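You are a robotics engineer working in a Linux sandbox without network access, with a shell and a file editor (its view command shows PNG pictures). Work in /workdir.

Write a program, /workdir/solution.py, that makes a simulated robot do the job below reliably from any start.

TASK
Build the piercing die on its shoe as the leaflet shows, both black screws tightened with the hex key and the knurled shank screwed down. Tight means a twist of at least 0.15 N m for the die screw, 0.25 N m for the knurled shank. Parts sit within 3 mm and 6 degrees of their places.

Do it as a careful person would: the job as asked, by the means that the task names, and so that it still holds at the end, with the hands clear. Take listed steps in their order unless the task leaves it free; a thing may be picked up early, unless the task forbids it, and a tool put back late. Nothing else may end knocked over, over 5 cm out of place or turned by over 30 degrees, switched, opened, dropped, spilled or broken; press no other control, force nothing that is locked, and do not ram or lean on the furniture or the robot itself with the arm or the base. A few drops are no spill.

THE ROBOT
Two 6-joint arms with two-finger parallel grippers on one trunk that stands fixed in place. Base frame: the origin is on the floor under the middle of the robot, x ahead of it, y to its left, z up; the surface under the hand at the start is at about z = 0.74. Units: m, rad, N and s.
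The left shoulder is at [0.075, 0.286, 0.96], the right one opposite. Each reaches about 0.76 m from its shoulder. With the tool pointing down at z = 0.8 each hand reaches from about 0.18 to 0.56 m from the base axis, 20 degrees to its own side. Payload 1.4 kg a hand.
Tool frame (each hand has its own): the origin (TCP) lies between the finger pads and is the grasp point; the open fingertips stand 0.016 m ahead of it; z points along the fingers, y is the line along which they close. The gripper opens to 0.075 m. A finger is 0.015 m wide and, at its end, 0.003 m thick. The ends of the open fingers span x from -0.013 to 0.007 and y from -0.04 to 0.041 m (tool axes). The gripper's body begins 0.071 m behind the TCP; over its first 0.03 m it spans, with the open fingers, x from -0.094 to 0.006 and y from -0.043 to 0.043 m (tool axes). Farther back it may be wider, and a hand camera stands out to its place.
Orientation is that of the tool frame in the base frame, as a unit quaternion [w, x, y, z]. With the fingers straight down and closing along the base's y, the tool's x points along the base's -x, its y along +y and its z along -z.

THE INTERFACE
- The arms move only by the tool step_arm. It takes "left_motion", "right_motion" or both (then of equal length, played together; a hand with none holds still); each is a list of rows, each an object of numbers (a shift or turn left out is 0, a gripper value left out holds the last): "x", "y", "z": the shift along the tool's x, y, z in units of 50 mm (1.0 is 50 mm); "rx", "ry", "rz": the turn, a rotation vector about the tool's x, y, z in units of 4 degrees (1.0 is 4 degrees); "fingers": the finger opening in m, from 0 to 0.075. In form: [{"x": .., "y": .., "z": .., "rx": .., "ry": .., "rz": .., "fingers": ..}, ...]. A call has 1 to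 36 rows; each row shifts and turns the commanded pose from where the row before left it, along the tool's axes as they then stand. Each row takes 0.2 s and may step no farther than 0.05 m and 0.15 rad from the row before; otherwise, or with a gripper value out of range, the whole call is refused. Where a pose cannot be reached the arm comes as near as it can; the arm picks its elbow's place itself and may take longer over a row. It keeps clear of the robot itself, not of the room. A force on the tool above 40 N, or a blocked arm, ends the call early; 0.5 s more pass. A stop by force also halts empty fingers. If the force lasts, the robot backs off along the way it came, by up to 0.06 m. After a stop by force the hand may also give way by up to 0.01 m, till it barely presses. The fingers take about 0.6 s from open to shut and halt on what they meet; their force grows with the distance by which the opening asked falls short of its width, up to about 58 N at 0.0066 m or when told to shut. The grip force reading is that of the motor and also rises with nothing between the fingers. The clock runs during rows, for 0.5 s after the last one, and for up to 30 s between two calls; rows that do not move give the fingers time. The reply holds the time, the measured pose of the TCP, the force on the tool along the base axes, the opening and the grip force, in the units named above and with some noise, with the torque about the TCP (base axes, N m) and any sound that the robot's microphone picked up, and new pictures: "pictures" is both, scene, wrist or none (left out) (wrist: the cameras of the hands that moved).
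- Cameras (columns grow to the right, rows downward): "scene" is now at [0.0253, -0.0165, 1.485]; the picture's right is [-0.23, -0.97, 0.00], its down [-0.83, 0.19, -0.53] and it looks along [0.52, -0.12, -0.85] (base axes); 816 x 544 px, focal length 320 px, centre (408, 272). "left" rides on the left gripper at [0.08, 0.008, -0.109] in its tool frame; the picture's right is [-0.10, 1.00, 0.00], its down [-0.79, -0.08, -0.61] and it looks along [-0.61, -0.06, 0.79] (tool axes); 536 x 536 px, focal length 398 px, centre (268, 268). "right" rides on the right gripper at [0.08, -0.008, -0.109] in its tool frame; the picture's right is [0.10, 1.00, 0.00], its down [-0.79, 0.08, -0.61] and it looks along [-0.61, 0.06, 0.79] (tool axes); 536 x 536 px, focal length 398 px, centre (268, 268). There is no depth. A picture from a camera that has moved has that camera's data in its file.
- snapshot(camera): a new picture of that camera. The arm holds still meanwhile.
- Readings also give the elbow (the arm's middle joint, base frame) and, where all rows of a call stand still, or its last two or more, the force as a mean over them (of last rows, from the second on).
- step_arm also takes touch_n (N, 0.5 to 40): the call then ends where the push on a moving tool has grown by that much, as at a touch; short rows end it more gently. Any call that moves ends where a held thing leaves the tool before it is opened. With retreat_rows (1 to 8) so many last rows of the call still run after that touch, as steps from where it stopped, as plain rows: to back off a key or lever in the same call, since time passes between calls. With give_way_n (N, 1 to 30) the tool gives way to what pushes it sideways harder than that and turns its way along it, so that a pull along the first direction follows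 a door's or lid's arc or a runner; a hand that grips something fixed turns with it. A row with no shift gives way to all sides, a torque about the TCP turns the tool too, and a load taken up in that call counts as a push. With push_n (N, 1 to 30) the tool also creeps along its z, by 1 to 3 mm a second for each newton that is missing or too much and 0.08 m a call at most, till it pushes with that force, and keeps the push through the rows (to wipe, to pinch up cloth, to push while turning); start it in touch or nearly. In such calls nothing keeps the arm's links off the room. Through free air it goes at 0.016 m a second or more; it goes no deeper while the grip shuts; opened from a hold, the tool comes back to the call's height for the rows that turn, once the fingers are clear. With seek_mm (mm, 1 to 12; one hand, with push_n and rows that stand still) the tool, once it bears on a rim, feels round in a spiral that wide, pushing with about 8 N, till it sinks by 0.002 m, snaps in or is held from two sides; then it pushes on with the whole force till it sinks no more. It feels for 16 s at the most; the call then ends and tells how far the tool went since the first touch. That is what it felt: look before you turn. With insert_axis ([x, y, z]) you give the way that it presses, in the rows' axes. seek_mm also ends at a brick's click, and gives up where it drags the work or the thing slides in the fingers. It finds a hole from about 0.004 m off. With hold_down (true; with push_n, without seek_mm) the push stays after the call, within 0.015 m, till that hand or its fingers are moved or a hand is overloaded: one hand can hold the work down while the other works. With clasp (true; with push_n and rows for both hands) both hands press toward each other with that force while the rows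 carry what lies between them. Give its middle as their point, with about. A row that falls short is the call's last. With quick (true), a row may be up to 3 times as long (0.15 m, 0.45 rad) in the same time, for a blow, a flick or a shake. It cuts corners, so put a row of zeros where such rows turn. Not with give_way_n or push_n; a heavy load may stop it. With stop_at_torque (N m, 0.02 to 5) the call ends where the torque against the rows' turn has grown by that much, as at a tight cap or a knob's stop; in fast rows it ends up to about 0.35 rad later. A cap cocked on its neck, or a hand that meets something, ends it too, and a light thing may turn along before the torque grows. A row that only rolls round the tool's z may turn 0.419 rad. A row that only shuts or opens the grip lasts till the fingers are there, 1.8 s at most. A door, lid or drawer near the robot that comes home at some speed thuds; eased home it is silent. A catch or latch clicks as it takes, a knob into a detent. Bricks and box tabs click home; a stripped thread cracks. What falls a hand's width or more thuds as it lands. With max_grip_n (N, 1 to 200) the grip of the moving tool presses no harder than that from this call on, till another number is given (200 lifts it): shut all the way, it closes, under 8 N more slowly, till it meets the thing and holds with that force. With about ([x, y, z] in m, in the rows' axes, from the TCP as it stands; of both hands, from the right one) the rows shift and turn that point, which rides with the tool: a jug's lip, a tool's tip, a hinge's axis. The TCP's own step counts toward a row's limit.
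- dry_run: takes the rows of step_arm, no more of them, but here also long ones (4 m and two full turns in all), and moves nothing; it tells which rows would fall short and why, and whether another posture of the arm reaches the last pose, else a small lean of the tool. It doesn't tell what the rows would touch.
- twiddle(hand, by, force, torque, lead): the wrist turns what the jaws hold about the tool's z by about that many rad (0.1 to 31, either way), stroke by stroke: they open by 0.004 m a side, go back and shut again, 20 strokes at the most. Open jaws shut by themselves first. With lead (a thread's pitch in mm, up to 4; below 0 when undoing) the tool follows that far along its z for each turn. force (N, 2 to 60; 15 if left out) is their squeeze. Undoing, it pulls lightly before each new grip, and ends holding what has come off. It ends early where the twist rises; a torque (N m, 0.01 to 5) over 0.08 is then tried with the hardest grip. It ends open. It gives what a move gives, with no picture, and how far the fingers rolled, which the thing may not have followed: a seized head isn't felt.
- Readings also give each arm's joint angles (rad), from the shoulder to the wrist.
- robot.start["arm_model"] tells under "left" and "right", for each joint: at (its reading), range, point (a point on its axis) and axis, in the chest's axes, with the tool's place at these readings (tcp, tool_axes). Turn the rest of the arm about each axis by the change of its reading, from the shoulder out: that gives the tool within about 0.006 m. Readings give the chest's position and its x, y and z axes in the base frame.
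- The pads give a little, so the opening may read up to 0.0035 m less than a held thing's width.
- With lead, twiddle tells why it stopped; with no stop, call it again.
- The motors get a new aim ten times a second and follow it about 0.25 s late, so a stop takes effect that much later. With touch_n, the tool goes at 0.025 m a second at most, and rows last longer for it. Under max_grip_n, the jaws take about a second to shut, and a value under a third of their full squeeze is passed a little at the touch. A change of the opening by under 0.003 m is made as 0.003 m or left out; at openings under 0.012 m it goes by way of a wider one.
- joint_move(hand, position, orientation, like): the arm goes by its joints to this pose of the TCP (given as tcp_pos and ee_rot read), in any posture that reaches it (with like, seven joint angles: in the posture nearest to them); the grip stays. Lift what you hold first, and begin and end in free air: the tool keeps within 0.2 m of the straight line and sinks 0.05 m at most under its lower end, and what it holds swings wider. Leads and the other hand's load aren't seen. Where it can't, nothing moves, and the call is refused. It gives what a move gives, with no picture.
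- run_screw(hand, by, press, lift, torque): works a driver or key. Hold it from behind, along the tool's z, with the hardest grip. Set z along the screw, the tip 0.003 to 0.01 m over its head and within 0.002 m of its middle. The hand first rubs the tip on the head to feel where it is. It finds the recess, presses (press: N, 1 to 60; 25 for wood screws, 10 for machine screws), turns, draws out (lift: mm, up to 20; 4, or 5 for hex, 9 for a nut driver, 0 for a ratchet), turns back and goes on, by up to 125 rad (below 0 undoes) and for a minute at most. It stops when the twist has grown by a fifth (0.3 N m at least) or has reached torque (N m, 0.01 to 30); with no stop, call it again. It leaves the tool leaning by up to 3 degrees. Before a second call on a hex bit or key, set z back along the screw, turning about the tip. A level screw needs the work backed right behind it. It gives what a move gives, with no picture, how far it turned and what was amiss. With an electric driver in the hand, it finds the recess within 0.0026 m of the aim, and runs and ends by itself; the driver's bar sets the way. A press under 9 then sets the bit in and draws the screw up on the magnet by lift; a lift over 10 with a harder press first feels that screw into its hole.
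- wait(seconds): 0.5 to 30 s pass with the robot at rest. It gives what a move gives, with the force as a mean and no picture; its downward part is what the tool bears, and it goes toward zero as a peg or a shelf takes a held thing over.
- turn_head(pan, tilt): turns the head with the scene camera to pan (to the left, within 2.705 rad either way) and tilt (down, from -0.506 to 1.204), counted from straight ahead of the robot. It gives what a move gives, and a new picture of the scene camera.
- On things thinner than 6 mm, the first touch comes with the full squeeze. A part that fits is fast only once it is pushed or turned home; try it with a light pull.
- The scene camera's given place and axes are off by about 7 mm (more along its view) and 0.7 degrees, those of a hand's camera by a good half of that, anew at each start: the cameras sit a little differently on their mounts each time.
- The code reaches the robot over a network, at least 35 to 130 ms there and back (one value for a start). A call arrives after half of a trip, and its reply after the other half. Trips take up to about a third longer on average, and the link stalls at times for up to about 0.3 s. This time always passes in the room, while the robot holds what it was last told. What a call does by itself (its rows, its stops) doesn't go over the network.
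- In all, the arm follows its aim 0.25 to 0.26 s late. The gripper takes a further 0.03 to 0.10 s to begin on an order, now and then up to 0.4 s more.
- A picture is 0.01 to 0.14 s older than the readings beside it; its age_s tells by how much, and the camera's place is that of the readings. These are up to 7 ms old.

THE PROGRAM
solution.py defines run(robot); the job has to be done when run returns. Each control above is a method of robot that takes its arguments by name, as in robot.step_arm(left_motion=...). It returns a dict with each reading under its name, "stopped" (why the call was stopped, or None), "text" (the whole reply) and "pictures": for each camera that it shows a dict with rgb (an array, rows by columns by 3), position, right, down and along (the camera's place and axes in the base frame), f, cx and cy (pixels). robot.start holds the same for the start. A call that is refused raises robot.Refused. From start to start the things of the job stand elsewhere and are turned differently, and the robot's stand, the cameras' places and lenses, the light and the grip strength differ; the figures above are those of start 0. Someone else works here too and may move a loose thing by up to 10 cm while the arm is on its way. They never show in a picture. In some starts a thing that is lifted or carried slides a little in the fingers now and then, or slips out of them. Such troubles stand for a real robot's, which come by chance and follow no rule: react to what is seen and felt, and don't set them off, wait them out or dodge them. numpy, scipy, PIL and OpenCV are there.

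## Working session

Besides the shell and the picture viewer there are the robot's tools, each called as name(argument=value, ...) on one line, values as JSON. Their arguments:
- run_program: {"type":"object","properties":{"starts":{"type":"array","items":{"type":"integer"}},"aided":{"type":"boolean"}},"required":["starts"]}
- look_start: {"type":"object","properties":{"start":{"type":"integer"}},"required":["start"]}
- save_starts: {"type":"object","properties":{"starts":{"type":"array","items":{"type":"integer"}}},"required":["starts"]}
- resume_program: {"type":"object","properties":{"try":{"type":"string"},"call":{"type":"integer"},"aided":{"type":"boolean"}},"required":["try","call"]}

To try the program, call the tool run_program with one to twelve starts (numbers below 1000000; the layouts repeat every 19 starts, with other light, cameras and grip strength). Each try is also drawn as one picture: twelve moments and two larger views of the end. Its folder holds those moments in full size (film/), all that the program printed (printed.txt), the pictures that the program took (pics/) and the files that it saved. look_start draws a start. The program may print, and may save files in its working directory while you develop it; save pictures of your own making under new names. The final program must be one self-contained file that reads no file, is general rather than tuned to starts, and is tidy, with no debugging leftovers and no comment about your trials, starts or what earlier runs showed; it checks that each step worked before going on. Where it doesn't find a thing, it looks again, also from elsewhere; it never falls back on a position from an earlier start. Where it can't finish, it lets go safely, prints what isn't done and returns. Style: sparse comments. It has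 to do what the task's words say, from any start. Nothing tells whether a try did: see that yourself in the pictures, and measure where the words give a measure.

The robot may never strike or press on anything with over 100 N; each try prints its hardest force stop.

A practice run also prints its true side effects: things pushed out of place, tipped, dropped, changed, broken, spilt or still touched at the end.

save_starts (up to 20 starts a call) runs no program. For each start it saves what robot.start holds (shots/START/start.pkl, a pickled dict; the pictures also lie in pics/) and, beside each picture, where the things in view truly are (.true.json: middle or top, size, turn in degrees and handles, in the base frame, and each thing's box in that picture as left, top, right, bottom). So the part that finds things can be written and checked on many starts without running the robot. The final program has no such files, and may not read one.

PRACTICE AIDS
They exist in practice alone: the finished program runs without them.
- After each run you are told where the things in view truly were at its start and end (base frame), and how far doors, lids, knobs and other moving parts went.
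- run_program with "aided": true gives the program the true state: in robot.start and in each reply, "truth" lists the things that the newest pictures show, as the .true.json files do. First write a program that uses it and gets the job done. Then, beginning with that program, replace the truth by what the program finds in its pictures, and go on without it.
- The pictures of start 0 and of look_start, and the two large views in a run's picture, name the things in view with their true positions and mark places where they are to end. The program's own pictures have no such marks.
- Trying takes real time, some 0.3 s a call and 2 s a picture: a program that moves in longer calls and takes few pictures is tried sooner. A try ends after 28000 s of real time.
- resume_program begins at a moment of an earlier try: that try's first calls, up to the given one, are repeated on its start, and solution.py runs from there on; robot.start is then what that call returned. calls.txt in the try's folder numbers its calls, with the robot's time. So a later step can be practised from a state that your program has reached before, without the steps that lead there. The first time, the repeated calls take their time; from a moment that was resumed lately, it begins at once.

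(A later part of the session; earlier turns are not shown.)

```bash
cd /workdir && cat src/m7_plan.py src/m8_hands.py
```

```text
# ---------------------------------------------------------------- choosing grasps

# Which solids of a part the fingers may take, and how far under their tops.
GRIPPED = {'pin': {0: (7, 10, 14)}, 'button': {1: (3, 5), 0: (9,)}, 'screw': {1: (2.5, 4.5), 0: (12,)},
           'pillar': {0: (18, 35, 55)}, 'spring': {0: (10, 18)}, 'bush': {1: (3, 5), 0: (10,)},
           'punch': {1: (4, 6), 0: (15,)}, 'shank': {2: (10, 18), 1: (5,)}, 'block': {0: (6, 8)}, 'plate': {0: (8, 10)}}
PINCHES = ((4, 14), (3, 13), (1.5, 11), (0, 8), (-3, 3))


def on_pads(points):
    x, z = points[:, 0], points[:, 2]
    return (x < 6) & (z < 15) & (z > -12) & (x > np.interp(-z, -FINGER[:, 0], FINGER[:, 1]) + 1)


class Hold:
    """A way to hold a part: the tool's pose in the part's frame, and the width between the fingers."""

    def __init__(self, pose, pinch, width, cost):
        self.pose, self.pinch, self.width, self.cost = pose, pinch, width, cost

    def askew(self, angle):
        """The tool's pose for a grip in which the jaws swing the part round by an angle."""
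        point = apply(self.pose, self.pinch)
        return shift(*point) @ rot_x(angle) @ shift(*-point) @ self.pose


@cache
def holds(kind):
    shape, found = SHAPES[kind], []
    itself = Obstacles([Thing(kind, np.eye(4))])
    finger, hand = hand_cloud(0)
    for index, depths in GRIPPED[kind].items():
        solid = shape.solids[index]
        middle, half = solid.pose[2, 3], solid.half
        ways = [(0, 2 * half[1], 0)] + [(np.pi / 2, 2 * half[0], 2)] * (kind == 'block')
        span = np.arange(0.25 - half[2], half[2], 0.5)
        face = np.array(list(product([0] if solid.round else (-6, -3, 0, 3, 6), [0], middle + span)))
        tilts = [t for t in (*range(-160, 161, 8), 52, 60) if solid.round or abs(t) < 65]
        for (turn, width, extra), tilt, depth, (x, z) in product(ways, tilts, depths, PINCHES):
            T = rot_z(turn) @ shift(z=middle + half[2] - depth) @ pointing(0, rad(tilt)) @ shift(-x, 0, -z)
            contact = on_pads(apply(inverse(T), apply(rot_z(turn), face))).mean() * 2 * half[2]
            cloud = np.vstack([finger + (0, width / 2 + 3, 0, 0), hand])
            if contact > 4 and (itself.distance(apply(T, cloud[:, :3]), 70) - cloud[:, 3]).min() > 1:
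                found.append(Hold(T, (x, 0, z), width, extra + 14 / min(contact, 20) + max(z - 11, 0) ** 2 / 6))
    if shape.round and shape.height < 66:
        for side, (x, z) in product((-1, 1), PINCHES[:4]):
            T = shift(z=shape.height / 2) @ rot_x(side * np.pi / 2) @ shift(-x, 0, -z)
            found.append(Hold(T, (x, 0, z), shape.height, 4 + z / 4))
    return found


def variants(kind, pose):
    """The poses in which a part looks the same."""
    shape = SHAPES[kind]
    if not shape.round:
        return [pose, pose @ rot_z(np.pi)]
    if pose[2, 2] < -0.9 and kind in REVERSIBLE:
        pose = pose @ shift(z=shape.height) @ rot_x(np.pi)
    if abs(pose[2, 2]) > 0.9:
        return [pose @ rot_z(rad(a)) for a in range(0, 360, 15)]
    ends = [pose] + [pose @ shift(z=shape.height) @ rot_x(np.pi)] * (kind in REVERSIBLE)
    return [T @ rot_z(np.arctan2(T[2, 1], T[2, 0]) + rad(a)) for T in ends for a in (*range(0, 360, 15), -7, 7, 173, 187)]


class Seat:
    """A pose for a part: on a flat top, or in or on hosts, which it meets at the height of their mouth."""

    def __init__(self, pose, hosts=(), mouth=None):
        self.pose, self.hosts, self.mouth = pose, hosts, mouth

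    @property
    def entry(self):
        return np.r_[self.pose[:2, 3], self.mouth]


class Stance:
    """Where a hand stands at a seat, how far it rises from there, how early it lets go and how wide it opens."""

    def __init__(self, seat, arm, hold, tool, rise, drop, opening, cost):
        self.seat, self.arm, self.hold, self.tool, self.part = seat, arm, hold, tool, tool @ inverse(hold.pose)
        self.rise, self.drop, self.opening, self.cost = rise, drop, opening, cost


class Site:
    """The ways in which the hands can come straight down on a part in a seat."""

    def __init__(self, body, thing, seat, drops=(0,), others=None, skews=(0,)):
        self.body, self.seat, self.drops, self.known = body, seat, drops, {}
        pose, mouth = seat.pose, seat.mouth
        self.holds, parts = holds(thing.kind), np.array(variants(thing.kind, pose))
        others = others or body.others(thing)
        self.firm = Obstacles([t for t in others if t.firm])
        self.loose = Obstacles([t for t in others if not t.firm])
        self.tools = tools = np.concatenate([parts @ np.array([h.askew(a) if a else h.pose for h in self.holds])[:, None]
                                             for a in skews], 1)
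        top = apply(pose, thing.shape.vertices)[:, 2].max()
        self.rises = np.maximum(top + 26 - tools[..., 2, 3], 20 if mouth is None else mouth + 12 - pose[2, 3])
        tilt, lean = np.arccos(-tools[..., 2, 2].clip(-1, 1)), abs(tools[..., 2, 1])
        usable = (tilt < 1.45) & (lean < 0.6)
        awkward = 1.35 * tilt ** 2 + 8 * lean + 10 * np.repeat(np.abs(skews), len(parts))
        ends = np.array([tools[usable]] * 2)
        ends[1, :, 2, 3] += self.rises[usable]
        self.strain = {}
        for arm in body.arms:
            margin = np.zeros(usable.shape)
            margin[usable] = arm.margin(ends).min(0)
            self.strain[arm] = np.where(margin > 0.015, 0.12 / margin.clip(0.01, 0.6) + awkward, np.inf)

    def stance(self, arm, index):
        if (arm, index) not in self.known:
            self.known[arm, index] = self.search(arm, index)
        return self.known[arm, index]

    def search(self, arm, index):
        hold, strain, best = self.holds[index], self.strain[arm][index], None
        for i in np.argsort(strain)[:np.isfinite(strain).sum()]:
            for drop, room in product(self.drops, (7, 3.5, 2)):
                cost = strain[i] + 10 / room ** 2 + drop / 6
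                if best and best.cost < cost + 0.1:
                    continue
                opening, rise = min(hold.width + 2 * room, 75), self.rises[index, i]
                cost += self.crowding(self.body.cloud(arm, opening), shift(z=drop) @ self.tools[index, i], rise - drop)
                if cost < (best.cost if best else 50):
                    best = Stance(self.seat, arm, hold, self.tools[index, i], rise, drop, opening, cost)
        return best

    def crowding(self, cloud, T, rise):
        points, radii = apply(T, cloud[:, :3]), cloud[:, 3]
        if (points[:, 2] - radii).min() < -0.5:
            return np.inf
        firm, loose = min(6, 6 * ((points[:, 2] + 0.5) / (radii + 0.5)).min() - 5.5), 12
        for z in np.linspace(0, rise, 2 + int(rise / 22)):
            firm = min(firm, (self.firm.distance(points + z * UP, 60) - radii).min())
            if firm < -1.5:
                return np.inf
            loose = min(loose, (self.loose.distance(points + z * UP, 65) - radii).min())
            if loose < 0.8:
                return np.inf
        return 1.8 / max(firm, 0.5) + 3 * max(0.5 - firm, 0) + 12 / loose - 1.3

    def best_cost(self):
        """The cost of the handiest stance."""
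        best = transfer(self, self)
        return best[0] / 2 if best else np.inf


def transfer(source, target, bound=40.0):
    """The cheapest pair of stances that carries a part from one site to another, with its cost."""
    arms, best = list(source.strain), None
    least = np.array([source.strain[arm].min(1) + target.strain[arm].min(1) for arm in arms])
    least += [hold.cost + 0.5 for hold in source.holds]
    for side, index in zip(*np.unravel_index(np.argsort(least, None), least.shape)):
        if least[side, index] > bound:
            break
        if (a := source.stance(arms[side], index)) and (b := target.stance(arms[side], index)):
            if a.hold.cost + a.cost + b.cost < bound:
                bound = a.hold.cost + a.cost + b.cost
                best = (bound, a, b)
    return best


class Planner(Surveyor):
    """Finds a way to bring a part to a site, with a stop between where one grasp cannot do it."""

    def free_places(self, thing, count):
        """Clear places on the bench, spread out, the handiest first."""
        grid = np.mgrid[180:700:15, -800:800:15, 10:11].reshape(3, -1).T.astype(float)
        size = max(thing.shape.radius, thing.shape.height / 2)
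        grid = grid[self.on_bench(grid, 35 + size)]
        room = Obstacles(self.others(thing)).distance(grid, 200) - size
        reach = np.array([norm(grid[:, :2] - arm.base[:2], axis=1) for arm in self.arms])
        cost = 900 / np.clip(room, 1, 70) + np.maximum(reach - 400, 0).sum(0) / 12 + np.maximum(300 - reach, 0).sum(0) / 4
        cost[room < 14] = np.inf
        places = []
        while len(places) < count and np.isfinite(cost.min()):
            places.append(grid[cost.argmin(), :2])
            cost[norm(grid[:, :2] - places[-1], axis=1) < 70] = np.inf
        return places

    def stops(self, thing):
        """Sites where a part can be set down on its way, each with a price for the risk."""
        kind, shape = thing.kind, thing.shape
        others = self.others(thing) + [Thing('die', self.shoe.pose)]
        upright = thing.pose[2, 2] > 0.9
        if not upright and kind in ('shank', 'pillar', 'screw'):
            taken = Obstacles([t for t in others if not t.firm])
            foot = shape.solids[0]
            for x, y, z, radius in self.rack.shape.holes:
                pose = self.rack.pose @ shift(x, y, max(6, z - 2 * foot.half[2]))
                if foot.half[0] + 0.2 < radius < foot.half[0] + 2 and taken.distance(apply(pose, shape.skin)).min() > 8:
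                    yield Site(self, thing, Seat(pose, [self.rack], z), (0, 4, 8), others), 1
        for x, y in self.free_places(thing, 6):
            for tilt in RESTS[kind]:
                if tilt == 0 or not upright and tilt < 180:
                    for yaw in [0] if shape.round and tilt == 0 else range(0, 360 if shape.round else 180, 45):
                        seat = Seat(flat(x, y, rad(yaw)) @ resting(kind, tilt))
                        yield Site(self, thing, seat, others=others), 1.5 * (tilt > 0)

    def seat_of(self, thing):
        for holder in (self.rack, self.stand):
            if Obstacles([holder]).distance(thing.pose[None, :3, 3])[0] < -2:
                return Seat(thing.pose, [holder], 25)
        return Seat(thing.pose)

    def route(self, thing, target, direct=True):
        """The cost of the best way and the stances of its first leg."""
        source = Site(self, thing, self.seat_of(thing))
        if source.best_cost() > 7:
            source = Site(self, thing, source.seat, skews=(0, -0.2, 0.2))
        best = direct and transfer(source, target) or (90.0, None, None)
        floor = source.best_cost() + target.best_cost() + 5
        for site, risk in self.stops(thing) if best[0] > floor else ():
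            spent = 3 + risk
            if first := transfer(source, site, min(best[0] - spent - 2.5, 40)):
                second = transfer(site, target, min(best[0] - spent - first[0], 40))
                if (total := spent + first[0] + (second[0] if second else 45)) < best[0]:
                    best = (total, *first[1:])
        return best

    def cut_off(self, thing):
        """Whether the growing die would get between the hands and a part."""
        others, seat = [t for t in self.others(thing) if t.firm], self.seat_of(thing)
        return (Site(self, thing, seat, others=others + [Thing('die', self.shoe.pose)]).best_cost()
                > Site(self, thing, seat, others=others).best_cost() + 2.5)


# ---------------------------------------------------------------- watching one hand with the other

class Watcher(Planner):
    """Measures a part against its hosts with both hand cameras."""

    def vantages(self, arm, points, swept):
        """Poses of the other hand, clear of this one's poses, that give some points a second line of sight."""
        observer = self.partner(arm)
        limbs = Obstacles([limb for T in swept for limb in arm.limbs(T)])
        obstacles, screen = Obstacles(self.others()), Obstacles(self.others() + arm.limbs(arm.pose)[:1])
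        cloud, middle, poses = self.cloud(observer, 75), points.mean(0), []
        for _ in range(3000):
            T = self.aim(observer, middle, *self.random.uniform((190, -100, 5, -25), (480, 100, 60, 25)), row=150)
            if (observer.margin(T) > 0.05 and not screen.hidden(points, (T @ observer.eye)[:3, 3]).any()
                    and self.gap(cloud, T, obstacles) > 20 and self.gap(cloud, T, limbs) > 25):
                forearm = observer.limbs(T)[1]
                if limbs.distance(apply(forearm.pose, forearm.shape.skin)).min() > 20:
                    poses.append(T)
                    if len(poses) == 100:
                        break
        if not poses:
            return []
        own = arm.pose @ arm.eye
        rays = np.array([own, *(T @ observer.eye for T in poses)])[:, :3, 3] - middle
        sights = unit(rays) / norm(rays, axis=1)[:, None] * np.sqrt(np.clip(4 * unit(rays)[:, 2:], 0.1, 1))
        worth = abs(np.cross(sights[:, None], sights)[..., 2])
        local = apply(inverse(own), points)
        sees = (abs(local[:, :2] / local[:, 2:]) < 0.6).all() and not obstacles.hidden(points, own[:3, 3]).any()
        worth[0] *= 2 * (sees and unit(rays[0])[2] > 0.27)
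        worth[:, 0] = 0
        pair = np.unravel_index(worth.argmax(), worth.shape)
        note('  vantages', len(poses), [(int(i > 0), round(norm(rays[i])), round(np.degrees(np.arctan2(*rays[i, 1::-1]))), round(np.degrees(np.arcsin(unit(rays[i])[2])))) for i in pair])  #dbg
        return [poses[i - 1] for i in pair if i]

    def observe(self, arm, vantages, seat):
        """Views of both hands, each set right by a seat's hosts. The vantages are visited back and forth."""
        observer = self.partner(arm)
        views = [self.look(arm)]
        if self.held:
            self.check_grip(views[0])
        for T in vantages:
            if norm(observer.pose[:3, 3] - T[:3, 3]) < 10 or self.approach(observer, T):
                views.append(self.look(observer))
        vantages.reverse()
        group, good = Group(seat.hosts, seat.entry), []
        for view in views:
            if view.arm is observer:
                view.hide_hand(arm)
            fit = Fit([view], group, group.pose, np.diag([2.5, 2.5, 1.2, 0.005, 0.005, 0.005]), self.things, (7, 4, 2, 2))
            note('   host', view.arm.name, fit.share, fit.count, untwist(inverse(group.pose) @ fit.pose) * [1, 1, 1, 57, 57, 57])  #dbg
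            if fit.share > 0.45 and fit.count > 20:
                view.pose = group.pose @ inverse(fit.pose) @ view.pose
                good.append(view)
            else: shot(self, view, 'nohost', *seat.hosts)  #dbg
        return good

    def check_grip(self, view):
        """Sets right how the part sits in the fingers."""
        thing = self.held
        pinch = adjoint(inverse(self.grip) @ shift(z=8))
        fit = Fit([view], thing, view.tool @ self.grip, pinch @ np.diag([1.2, 0.5, 1.2, 0.005, 0.006, 0.005]),
                  self.others(), (5, 3, 2, 2))
        note('   in hand', fit.share, fit.count, fit.moved * [1.2, .5, 1.2, .29, .34, .29] if fit.share else '', view.width)  #dbg
        if fit.share > 0.4:
            self.grip = inverse(view.tool) @ fit.pose
        thing.pose = view.tool @ self.grip

    def track(self, views, offset):
        """Sets right how the held thing leans. Returns how far it is from where its arm has it."""
        arm, thing = self.holder, self.held
        pose, pinch = shift(*offset) @ arm.pose @ self.grip, arm.pose[:3, 3] + offset
        turns = [(arm.pose[:3, i], size, pinch) for i, size in enumerate((0.005, 0.03, 0.005))]
        if views:
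            fit = Fit(views, thing, pose, freedom(pose, *[(axis, 2.5) for axis in np.eye(3)], *turns),
                      self.others(), (7, 4, 2, 2))
            if fit.share > 0.4:
                offset = apply(fit.pose, inverse(self.grip)[:3, 3]) - arm.pose[:3, 3]
                self.grip = inverse(arm.pose) @ shift(*-offset) @ fit.pose
            note('   track', fit.share, fit.count, offset, np.degrees(fit.moved[3:] * (0.005, 0.03, 0.005)) if fit.share else '')  #dbg
        thing.pose = shift(*offset) @ arm.pose @ self.grip
        for view in views: shot(self, view, 'track', thing)  #dbg
        return offset


# ---------------------------------------------------------------- handling parts

# Where a part is tried when it lands on the rim of its hole.
PECKS = [(0, 0)] + [(r * np.cos(a), r * np.sin(a)) for r, count in ((2.5, 6), (5, 10))
                    for a in np.arange(count) * 2 * np.pi / count + r]


class Handler(Watcher):
    """Picks parts up and sets them down."""

    def descend(self, arm, goal, point, heights, tolerance=5.0):
        """Steps down through heights above a pose, steering a point of the tool back over its place.

        Returns the pose that has to be asked for to get there.
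        """
        trim = np.zeros(3)
        for _ in range(3):
            for z in heights:
                self.slide(arm, shift(*trim + z * UP) @ goal, 10)
                miss = apply(goal, point) + z * UP - apply(arm.pose, point)
                trim += 0.7 * np.clip(miss, -4, 4)
            note('   miss', miss)  #dbg
            if norm(miss[:2]) < tolerance:
                break
        return shift(*trim) @ goal

    def press_down(self, arm, goal, point, step=6.0):
        """Lowers the tool to a pose, or till it bears on something. Returns how far a point of it is short."""
        level = apply(goal, point)[2]
        while True:
            height = max(apply(arm.pose, point)[2] - level - step, -1)
            stopped = self.follow(arm, [shift(z=height) @ goal], 3)
            short = apply(arm.pose, point)[2] - level
            if stopped or height == -1 or short > height + 0.7 * step:
                note('   down', short, height, apply(arm.pose, point)[:2] - apply(goal, point)[:2], 'F', arm.force)  #dbg
                return short

    def spot(self, thing, view):
        """Finds a part anew near where it was."""
        others = self.others(thing)
        evidence = Evidence(view, self.bench, [t for t in self.fixed() if t is not thing])
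        guess = Guess(thing.kind, thing.pose, [evidence], others).search(8, rad(16)).or_reversed()
        pose = guess.thing.pose
        fit = Fit([view], thing, pose, sliding(thing, pose, 1.5, 0.05, 0.5), others, (4, 3, 2, 2))
        note('  spot', thing.kind, 'q', guess.quality, guess.cover, 'share', fit.share, fit.count, guess.thing.middle - thing.middle, fit.moved if fit.share else '')  #dbg
        shot(self, view, 'spot', Thing(thing.kind, fit.pose if fit.share > 0.4 else pose))  #dbg
        if guess.quality < 0.25 and fit.share < 0.6:
            raise Lost(thing, 'is not where it was')
        thing.pose = fit.pose if fit.share > 0.4 else pose

    def pick(self, thing, stance):
        arm, hold = stance.arm, stance.hold
        variant = inverse(thing.pose) @ stance.part
        self.use(arm)
        self.travel(arm, shift(z=stance.rise) @ stance.tool, min(stance.opening + 20, 75))
        self.spot(thing, self.look(arm))
        thing.pose = thing.pose @ variant
        goal = thing.pose @ hold.pose
        if norm(goal[:3, :3] - stance.tool[:3, :3]) > 0.7:
            raise Trouble(f'the {thing.kind} lies otherwise than it seemed')
        self.slide(arm, shift(z=stance.rise) @ goal, fingers=stance.opening)
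        self.descend(arm, goal, (0, 0, 10), (min(stance.rise, 20), 10, 4, 0))
        self.stay(arm, 1, fingers=0)
        note('  grip', arm.width, hold.width, untwist(inverse(goal) @ arm.pose) * [1, 1, 1, 57, 57, 57])  #dbg
        if not -3.6 < arm.width - hold.width < 1:
            self.let_go(arm, stance)
            raise Lost(thing, 'did not come between the fingers')
        slip = untwist(inverse(arm.pose) @ goal) * (1, 0, 1, 0, 1, 0)
        self.holder, self.held, self.grip, self.clamp = arm, thing, twist(slip) @ inverse(hold.pose), arm.width
        self.slide(arm, shift(z=max(stance.rise, 35)) @ goal, 8)

    def let_go(self, arm, stance):
        if self.held:
            self.send(arm, [shift(z=1) @ arm.reading])
            self.held.pose = arm.pose @ self.grip
        self.holder = self.held = None
        self.stay(arm, 1, fingers=stance.opening)
        self.slide(arm, shift(z=stance.rise) @ arm.pose)

    def insert(self, stance):
        """Puts the held part into or onto its hosts. Returns the vantages from which that was watched."""
        arm, seat = stance.arm, stance.seat
        depth, hover = seat.mouth - seat.pose[2, 3], shift(z=stance.rise) @ stance.part @ inverse(self.grip)
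        self.travel(arm, hover)
        vantages = self.vantages(arm, seat.entry + np.outer((4, 12), UP), [hover, stance.tool])
        offset = np.zeros(3)
        for attempt, (x, y) in enumerate(PECKS):
            if attempt % 7 == 0:
                offset = self.track(self.observe(arm, vantages, seat), offset)
            foot = self.grip[:3, 3]
            goal = shift(*(x, y, 0) - offset) @ stance.part @ inverse(self.grip)
            goal = self.descend(arm, goal, foot, depth + np.array((9, 5, 2.5)), 1.5)
            short = stance.drop + self.press_down(arm, shift(z=stance.drop) @ goal, foot)
            if short < max(depth - 6, stance.drop + 2.5):
                return vantages
            note('  PECK', x, y, short)  #dbg
            self.slide(arm, shift(z=depth + 10) @ goal)
        raise Trouble(f'the {self.held.kind} does not go in')

    def set_down(self, stance):
        """Brings the held part to a seat and lets go. Returns how far from it the part is then seen."""
        thing, arm, seat = self.held, stance.arm, stance.seat
        self.use(arm)
        if seat.hosts:
            vantages = self.insert(stance)
        else:
            self.travel(arm, shift(z=stance.rise) @ stance.part @ inverse(self.grip))
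            self.check_grip(self.look(arm))
            foot = self.grip[:3, 3]
            self.press_down(arm, self.descend(arm, stance.part @ inverse(self.grip), foot, (9, 4)), foot)
        self.let_go(arm, stance)
        thing.pose = seat.pose
        if seat.hosts:
            self.inspect(thing, seat, arm, vantages)

    def inspect(self, thing, seat, arm, vantages):
        """Measures how a part sits that has been let go."""
        views = self.observe(arm, vantages, seat)
        poses = [shift(z=z) @ seat.pose for z in np.arange(0, seat.mouth - seat.pose[2, 3] + 3, 4)]
        fits = [Fit(views, thing, T, sliding(thing, T, 0.5 if thing.shape.round else 2, 0.02, 2), self.others(thing), (4, 3, 2, 2)) for T in poses if views]
        best = max(fits, key=lambda fit: fit.share * fit.count ** 0.25, default=None)
        if best: note('  inspect', thing.kind, best.share, best.count, best.pose[:3, 3] - seat.pose[:3, 3], np.degrees(wrap(yaw_of(best.pose) - yaw_of(seat.pose))), [round(float(f.share), 2) for f in fits][:6], self.near(thing))  #dbg
        for view in views: shot(self, view, 'seat', Thing(thing.kind, best.pose))  #dbg
        if best and best.share > 0.4 and not thing.shape.round:
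            thing.pose = best.pose
```

```bash
cd /workdir && cat src/m8b_screw.py src/m9_build.py dev/x_common.py dev/x_f.py dev/build.py dev/n.sh dev/d3.py dev/x_g.py
```

```text
# ---------------------------------------------------------------- turning screws

PITCH = 1.25
KEY_PINCH = (-7, 0, -1)


def turned_by(pose, degrees):
    """An upright part's pose after a clockwise turn."""
    return pose @ rot_z(-rad(degrees))


class Stroke:
    """The longest of some clockwise turns that a hand can make with its hold on an upright part."""

    def __init__(self, body, thing, pose, arm, hold, opening, lengths):
        self.arm, self.hold, self.length, self.cost = arm, hold, 0, np.inf
        tools = np.array([turned_by(pose, a) @ hold.pose for a in range(0, 360, 6)])
        ease = np.minimum(arm.margin(tools), arm.margin(shift(z=20) @ tools))
        cloud, obstacles = body.cloud(arm, opening), Obstacles(body.others(thing))
        for i in np.nonzero(ease > 0.05)[0]:
            ease[i] = min(ease[i], body.gap(cloud, tools[i], obstacles) / 40)
        for length in lengths:
            worst = np.min([np.roll(ease, -k) for k in range(length // 6 + 1)], 0)
            if worst.max() > 0.05:
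                self.length, self.start = length, turned_by(pose, 6 * worst.argmax())
                self.cost = 0.12 / min(worst.max(), 0.6) + 600 / length
                break


class Screwer(Handler):
    """Tightens the screws with the key, and the shank by hand."""

    def wind(self, arm, tool, axis, length, torque):
        """Turns a tool pose clockwise about an upright axis. Returns whether the twist reached a torque."""
        path = [about(axis, -rad(a)) @ tool for a in range(6, length + 1, 6)]
        log = []  #dbg
        if self.follow(arm, path, 29, stop_at_torque=0.4):
            for angle in np.arange(wrap(-yaw_of(arm.pose @ inverse(tool)) - 1) + 1.09, rad(length + 3), 0.07):
                self.follow(arm, [about(axis, -angle) @ tool], 29)
                log.append(round(float(arm.torque[2]), 2))  #dbg
                if arm.torque[2] > torque:
                    break
        tight = arm.torque[2] > torque
        note('   wound', np.degrees(-yaw_of(arm.pose @ inverse(tool))), 'Tz', arm.torque[2], log[:12], 'F', arm.force, 'off', apply(arm.pose @ inverse(tool), axis) - axis)  #dbg
        self.follow(arm, [about(axis, rad(3 + 3 * tight)) @ arm.pose])
        return tight

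    def swing_back(self, arm, tool, axis):
        angle = wrap(yaw_of(tool @ inverse(arm.pose)) - 2) + 2
        self.follow(arm, [about(axis, a) @ tool for a in np.linspace(-angle, 0, 16)])

    def key_plan(self, screws):
        """The stance at the stand, and a stroke for each screw."""
        best, obstacles = (np.inf,), Obstacles(self.others(self.key))
        for arm, tilt in product(self.arms, range(-16, 73, 8)):
            hold = Hold(shift(z=109) @ pointing(0, rad(tilt)) @ shift(*np.negative(KEY_PINCH)), KEY_PINCH, 18, 0)
            stances = []
            for end, skew in product((0, 180), (0, -6, 6, -12, 12, -17, 17, -22, 22)):
                seat = Seat(turned_by(self.key.pose, end + skew), [self.stand], 25)
                tool = seat.pose @ hold.pose
                margin = min(arm.margin(tool), arm.margin(shift(z=35) @ tool))
                if margin > 0.02 and self.gap(self.cloud(arm, 75), tool, obstacles) > 5:
                    cost = 0.12 / min(margin, 0.6) + (skew / 15) ** 2 + (tilt / 30) ** 2
                    stances.append(Stance(seat, arm, hold, tool, 35, 0, 40 + abs(skew), cost))
            if stances:
                stance = min(stances, key=lambda s: s.cost)
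                strokes = [Stroke(self, self.key, shift(*s.pose[:2, 3], 48), arm, hold, 18, (126, 66)) for s in screws]
                best = min(best, (stance.cost + sum(s.cost for s in strokes), stance, strokes), key=lambda way: way[0])
        if not np.isfinite(best[0]):
            raise Trouble('the key is out of reach')
        note('key plan', best[0], best[1].arm.name, 'tilt', np.degrees(np.arccos(-best[1].hold.pose[2, 2])), best[1].opening - 40, [s.length for s in best[2]])  #dbg
        return best[1:]

    def tighten(self, screw, stroke):
        """Sets the key into a screw and turns it, stroke by stroke."""
        arm, upright = stroke.arm, frame(stroke.start[:3, :3], 0)
        seat = Seat(screw.pose, [t for t in self.things if t.firm and t.kind in ('block', 'button')], 50)
        head = apply(screw.pose, UP * screw.shape.height)
        self.use(arm)
        self.travel(arm, shift(*head + 10 * UP) @ upright @ inverse(self.grip))
        swept = [turned_by(stroke.start, a) @ stroke.hold.pose for a in np.linspace(0, stroke.length, 7)]
        vantages = self.vantages(arm, head + np.outer((1, 15, 50), UP), swept)
        offset = np.zeros(3)
        for _ in range(4000 // stroke.length):
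            views = self.observe(arm, vantages, seat)
            offset = self.track(views, offset)
            fit = Fit(views, screw, screw.pose, sliding(screw, screw.pose, 0.3, 0.001, 1),
                      self.others(screw) + [self.key], (4, 3, 2, 2)) if views else None
            if fit and fit.share > 0.4:
                screw.pose = fit.pose
            head, tip = apply(screw.pose, UP * screw.shape.height), self.grip[:3, 3]
            note('  head', head, fit and fit.share, fit and fit.count, self.near(screw), self.near(self.key))  #dbg
            goal = shift(*head - offset) @ upright @ inverse(self.grip)
            tool = shift(z=-4) @ self.descend(arm, goal, tip, (7, 4.5, 2.5), 0.8)
            self.follow(arm, [tool], 3)
            note('   in', apply(arm.pose, tip) - apply(goal, tip), arm.force)  #dbg
            tight = self.wind(arm, tool, apply(tool, tip), stroke.length, 0.45)
            self.slide(arm, shift(z=14) @ arm.pose, 7)
            if tight:
                return
            self.swing_back(arm, shift(z=14) @ tool, head)
        raise Trouble('a screw does not get tight')

    def screw_down(self, shank):
        """Turns the standing shank by its knurled rim till it is tight."""
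        strokes = [Stroke(self, shank, shift(z=-3) @ shank.pose, arm, hold, 58, range(168, 40, -18)) for arm in self.arms
                   for hold in holds('shank') if hold.width == 44 and hold.pinch[2] in (8, 11) and hold.pose[2, 2] < -0.3]
        stroke = min(strokes, key=lambda s: s.cost + s.hold.cost + 3 * s.hold.pose[2, 2])
        if not stroke.length:
            raise Trouble('the shank is out of reach')
        arm, axis, tool = stroke.arm, shank.pose[:3, 3], shift(z=3) @ stroke.start @ stroke.hold.pose
        note('stroke', arm.name, stroke.length, stroke.cost, stroke.hold.pinch, 'tilt', np.degrees(np.arccos(-stroke.hold.pose[2, 2])))  #dbg
        self.use(arm)
        self.travel(arm, shift(z=50) @ tool, 58)
        for count in range(3000 // stroke.length):
            goal = shift(z=-min(count * PITCH * stroke.length / 360, 5)) @ tool
            self.slide(arm, goal)
            self.stay(arm, 1, fingers=0)
            note('  grip', arm.width, apply(arm.pose @ inverse(goal), axis) - axis, self.near(shank))  #dbg
            tight = self.wind(arm, shift(z=-2) @ goal, axis, stroke.length, 0.55)
            self.stay(arm, 1, fingers=58)
            if tight:
                return self.slide(arm, shift(z=50) @ arm.pose)
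            self.swing_back(arm, goal, axis)
        raise Trouble('the shank does not get tight')


# ---------------------------------------------------------------- the job

# The leaflet's steps: part, its places on the shoe, height of its foot there, height of the mouth that it meets,
# how early it may be let go, and the parts by which it is aimed.
STEPS = (('pin', PINS, 5, 25, (0, 3, 6), ('shoe',)),
         ('block', ((0, 0),), 25, 40, (0, 3), ('shoe', 'pin')),
         ('button', PUNCHES, 25, 41, (0, 3, 6), ('block',)),
         ('screw', SCREWS, 24.5, 41, (0, 3, 6), ('block', 'button')),
         ('pillar', PILLARS, 5.5, 25, (0,), ('shoe', 'block')),
         ('spring', PILLARS, 25, 116, (0, 8, 16), ('pillar',)),
         ('plate', ((0, 0),), 75, 116, (0,), ('shoe', 'pillar')),
         ('bush', PILLARS, 75, 116, (0, 3, 6), ('pillar',)),
         ('punch', PUNCHES, 56, 93, (0, 4, 8), ('plate',)),
         ('shank', ((0, 0),), 92.5, 103, (0,), ('plate', 'punch')))


class Builder(Screwer):
    """Works through the leaflet."""

    def __init__(self, robot):
        super().__init__(robot)
        self.jobs = []
        for step in STEPS:
            self.jobs += [(f'fit a {step[0]}', 'fit', (step, place)) for place in step[1]]
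            if step[0] == 'screw':
                self.jobs.append(('tighten the screws with the key', 'tighten_screws', ()))
        self.jobs.append(('screw the shank down', 'tighten_shank', ()))

    def parts(self, kind, firm):
        return [t for t in self.things if t.kind == kind and t.firm == firm]

    def site(self, step, place):
        kind, _, foot, mouth, drops, hosts = step
        pose = self.shoe.pose @ shift(*place, foot)
        if kind in ('punch', 'shank'):
            plate = self.parts('plate', True)[0].pose
            pose = flat(*plate[:2, 3], yaw_of(plate)) @ shift(*place, foot)
        hosts = [t for t in self.things if t.firm and t.kind in hosts]
        if kind in ('spring', 'bush'):
            hosts = [min(hosts, key=lambda t: norm((t.middle - pose[:3, 3])[:2]))]
        return Site(self, Thing(kind, pose), Seat(pose, hosts, mouth), drops)

    def carry(self, thing, source, target):
        """Takes a part from one stance to another. Returns whether that worked."""
        note(thing.kind, 'plan', source.arm.name, source.cost, target.cost, 'tilt', round(np.degrees(np.arctan2(source.hold.pose[0, 2], -source.hold.pose[2, 2]))), source.hold.pose[:3, 3], 'drop', target.drop, thing.middle, 'to', target.seat.pose[:3, 3])  #dbg
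        try:
            self.pick(thing, source)
            self.set_down(target)
            return True
        except Lost as lost:
            note('LOST', lost)  #dbg
            self.find_again(lost.thing)
        except Trouble as trouble:
            note('TROUBLE', trouble)  #dbg
            if self.held:
                self.set_down(source)
        return False

    def fit(self, step, place):
        kind = step[0]
        for _ in range(8):
            if not self.parts(kind, False):
                self.search(self.shoe.middle, np.inf, 0)
            site = self.site(step, place)
            ways = [(*self.route(thing, site), thing) for thing in self.parts(kind, False)]
            _, source, target, thing = min(ways, key=lambda way: way[0], default=(0, None, None, None))
            if not source:
                raise Trouble(f'no {kind} is within reach')
            if self.carry(thing, source, target) and target.seat is site.seat:
                thing.firm = True
                return
        raise Trouble(f'the {kind} could not be fitted')

    def tighten_screws(self):
        screws = self.parts('screw', True)
        stance, strokes = self.key_plan(screws)
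        self.pick(self.key, stance)
        save(self)  #dbg
        for screw, stroke in zip(screws, strokes):
            self.tighten(screw, stroke)
            save(self)  #dbg
        self.set_down(stance)

    def tighten_shank(self):
        self.screw_down(self.parts('shank', True)[0])

    def fetch_early(self):
        """Brings forward the parts that the die would cut off."""
        for kind, places, foot, mouth, drops, _ in STEPS[5:]:
            for thing in self.parts(kind, False):
                if thing in self.things and self.cut_off(thing):
                    fixed = [t for t in self.things if t.firm]
                    site = Site(self, thing, Seat(self.shoe.pose @ shift(*places[0], foot), (), mouth), drops, fixed)
                    _, source, target = self.route(thing, site, False)
                    if source:
                        self.carry(thing, source, target)

    def prepare(self):
        self.find_fixtures()
        gather(self, self.reply)  #dbg
        self.calibrate()
        self.map_bench()
        self.take_stock()
        self.fetch_early()

    def build(self):
        while self.jobs:
            save(self, self.jobs[0][0])  #dbg
            _, method, arguments = self.jobs[0]
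            getattr(self, method)(*arguments)
            self.jobs.pop(0)


import sys,types
_m=types.ModuleType('lib');_m.__dict__.update(globals());sys.modules['lib']=_m
for _c in list(globals().values()):
    if isinstance(_c,type) and _c.__module__=='<run_path>': _c.__module__='lib'
KIND={'guide pillar':'pillar','dowel pin':'pin','die button':'button','die spring':'spring','punch':'punch','die screw':'screw','guide bush':'bush','punch plate':'plate','die block':'block','knurled shank':'shank','red hex key':'key','leaflet':'leaflet'}
def finish(b,extra=None):
    st={k:v for k,v in b.robot.start.items() if k!='pictures'}
    st['pictures']={k:{a:c for a,c in v.items() if a!='rgb'} for k,v in b.robot.start['pictures'].items()}
    pickle.dump(dict(start=st,log=LOG,err=[a.error for a in b.arms],things=[(t.kind,t.pose) for t in b.things],sight=[(s[0].name,s[1],s[2],s[3].kind,s[4],s[5]) for s in b.calibration.sightings],tips=[(v.arm.name,p) for v,p in b.calibration.tips],scene=(b.scene.rgb,b.scene.f,b.scene.pose),truth=getattr(b,'alltruth',None),extra=extra,bench=getattr(b,'bench',None)),open('log.pkl','wb'))
def gather(b,r):
    if not hasattr(b,'alltruth'): b.alltruth={}
    if r.get('truth'): b.truth=r['truth']
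    for t in r.get('truth') or []: b.alltruth[(t['name'],tuple(np.round(t['centre'],2)))]=t
def snap(b,arm,tag=''):
    r=b.robot.snapshot(camera=arm.name);gather(b,r);v=View(r['pictures'][arm.name],arm)
    LOG.append(('pic',arm.name,tag,v.rgb,arm.q,arm.slack,arm.width));return v
def shot(b,v,tag,*things,half=110):
    import copy
    b.shots=getattr(b,'shots',0)+1
    if not os.path.exists('shots'): os.mkdir('shots')
    im=np.clip((v.rgb[:,:,::-1]/255.)**.8*255,0,255).astype(np.uint8);s=360/half/2
    c=np.clip(v.project(things[0].middle).astype(int),half,536-half)
    im=cv2.resize(im[c[1]-half:c[1]+half,c[0]-half:c[0]+half],(360,360),interpolation=cv2.INTER_CUBIC)
    for t,col in zip(things,[(0,255,0),(0,255,255),(255,0,255),(255,255,0)]):
        P=edge_points(v,t,t.pose,[o for o in b.things if o is not t and o.kind!=t.kind or norm(o.middle-t.middle)>20])[0]
        for p in v.project(apply(t.pose,P)): cv2.circle(im,tuple(np.round(((p-c+half+.5)*s-.5)*8).astype(int).tolist()),6,col,-1,cv2.LINE_AA,3)
    cv2.putText(im,f'{b.calls} {tag} {things[0].kind}',(3,14),0,.5,(255,255,255),1,cv2.LINE_AA)
    cv2.imwrite(f'shots/{b.calls:04d}_{b.shots:03d}_{tag}.png',im)
    pickle.dump(dict(view=v,tag=tag,things=things,all=b.things,held=b.held,grip=b.grip,bench=b.bench),open(f'shots/{b.calls:04d}_{b.shots:03d}_{tag}.pkl','wb'))
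def save(b,tag=''):
    st={k:v for k,v in b.__dict__.items() if k not in('robot','reply','views','truth')}
    pickle.dump(st,open(f'state{b.calls}.pkl','wb'));note('== state',b.calls,tag)
def restore(cls,robot,f):
    b=cls.__new__(cls);b.__dict__.update(pickle.load(open('/workdir/runs/'+f,'rb')));b.robot=robot;b.views=[];b.__dict__.setdefault('holder',None)
    for t in b.things: t.shape=SHAPES[t.kind]
    return b
def bye(b):
    for a in b.arms: b.park(a)
    b.robot.turn_head(pan=2.6,tilt=-0.4)


def tr(b,*names):
    return [(t['name'][:9],np.array(t['centre'])*1e3-BENCH,t['yaw'],t['tilt']) for t in getattr(b,'truth',[]) if any(n in t['name'] for n in names)]
def watch(b,arm,point,dist=170,tilt=(10,45)):
    obstacles=Obstacles(b.others());cloud=b.cloud(arm,75);best=None
    for _ in range(400):
        x=b.random.uniform((dist,-60,tilt[0],-10),(dist+120,60,tilt[1],10));T=b.aim(arm,point,*x)
        if arm.margin(T)>.05 and b.gap(cloud,T,obstacles)>15 and not Obstacles(b.others(b.key)).hidden(point[None],(T@arm.eye)[:3,3])[0]:
            c=x[0]+abs(x[1])
            if best is None or c<best[0]: best=(c,T)
    return best[1]

def run(robot):
    R=open('/workdir/dev/RESUME').read().strip()
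    if R: b=restore(Builder,robot,R)
    else: b=Builder(robot)
    t0=time.time()
    try:
        if not R: b.prepare();finish(b)
        b.build()
    except Trouble as e:
        print('GAVE UP',e,b.jobs[0][0]);note('GAVE UP',e);save(b)
    if not b.held: bye(b)
    print('calls',b.calls,'real',round(time.time()-t0),'cpu',round(time.process_time()))
import sys,glob,re,os
os.chdir('/workdir')
final='final' in sys.argv
main=[a for a in sys.argv[1:] if a!='final']
files=sorted(f for f in glob.glob('src/m*.py') if not (main and 'main' in f))+main
s=''.join(open(f).read() for f in files)
if final:
    s=''.join(l for l in s.splitlines(True) if '#dbg' not in l)
    s=re.sub(r'\n{4,}','\n\n\n',s)
open('solution.py','w').write(s)
open('dev/lib.py','w').write(''.join(open(f).read() for f in sorted(glob.glob('src/m*.py'))))
compile(s,'solution.py','exec')
#!/bin/bash
# n.sh RUN [grep -v pattern] [head] [skip]
f=$(ls -d /workdir/runs/$1 | tail -1)/notes.txt
sed 's/array//g; s/np.float64//g; s/  */ /g' $f | grep -v "sight\| part \|overview${2:+\|$2}" | cut -c1-${5:-170} | tail -n +${4:-1} | head -${3:-60}
from data import *
F=sorted(glob.glob('../runs/041_start1/shots/*track.pkl'))
D=[pickle.load(open(f,'rb')) for f in F[:3]]
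own=D[0]['view'];R=own.arm;K=D[0]['things'][0].pose
def links(arm,q):
    P=arm.chain(q);p=P[:,:3,3];T=P[6]
    return {'upper':(p[1],p[2]),'fore':(p[2],apply(P[2],(60,0,60))),'fore2':(apply(P[2],(60,0,60)),p[3]),'wrist':(p[3],p[4]),'motor':(p[4],apply(T,(-44,0,-70))),'finger':(apply(T,(-44,0,-70)),apply(T,(0,0,16))),'cam':(apply(T,(0,0,-114)),apply(T,(88,0,-114)))}
def dist(a,b):
    t=np.linspace(0,1,20)[:,None];A=a[0]+t*(a[1]-a[0]);B=b[0]+t*(b[1]-b[0]);return norm(A[:,None]-B,axis=2).min()
for d in D[1:]:
    v=d['view'];print(v.tool[:3,3],v.q)
    for a in (0,60,90,103,126):
        T=about(K[:3,3],-rad(a))@shift(z=-12)@own.tool;A=links(R,R.solve(T));B=links(v.arm,v.q)
        print(a,sorted((round(dist(A[i],B[j])),i,j) for i in A for j in B)[:4])

def run(robot):
    b=Builder(robot);L,R=b.arms;out=[];rng=np.random.default_rng(1)
    b.headroom=100;b.park(L)
    for x in ((25,420,170,10,0),(30,450,190,35,40),(15,380,200,30,-70),(40,330,220,0,90)):
        b.travel(R,R.around(*x));b.stay(R,2);n=0
        while n<130:
            T=L.around(*rng.uniform((-85,200,130,-10,-110),(-15,620,380,65,110)))@rot_x(rng.uniform(-.4,.4))
            if L.margin(T)<.08: continue
            A=R.chain(R.q)[1:,:3,3];B=L.chain(L.solve(T))[1:,:3,3]
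            if not 70<norm(A[:,None]-B,axis=2).min()<210: continue
            n+=1;st=untwist(inverse(L.command)@T)/np.r_[[50]*3,[rad(4)]*3]
            try:
                r=robot.dry_run(left_motion=[dict(zip(('x','y','z','rx','ry','rz'),st.tolist()))]);out.append((R.q,L.solve(T),r['text']))
            except robot.Refused as e: out.append((R.q,L.solve(T),'REFUSED '+str(e)))
    pickle.dump(out,open('dry.pkl','wb'));robot.turn_head(pan=2.6,tilt=-0.4)
```

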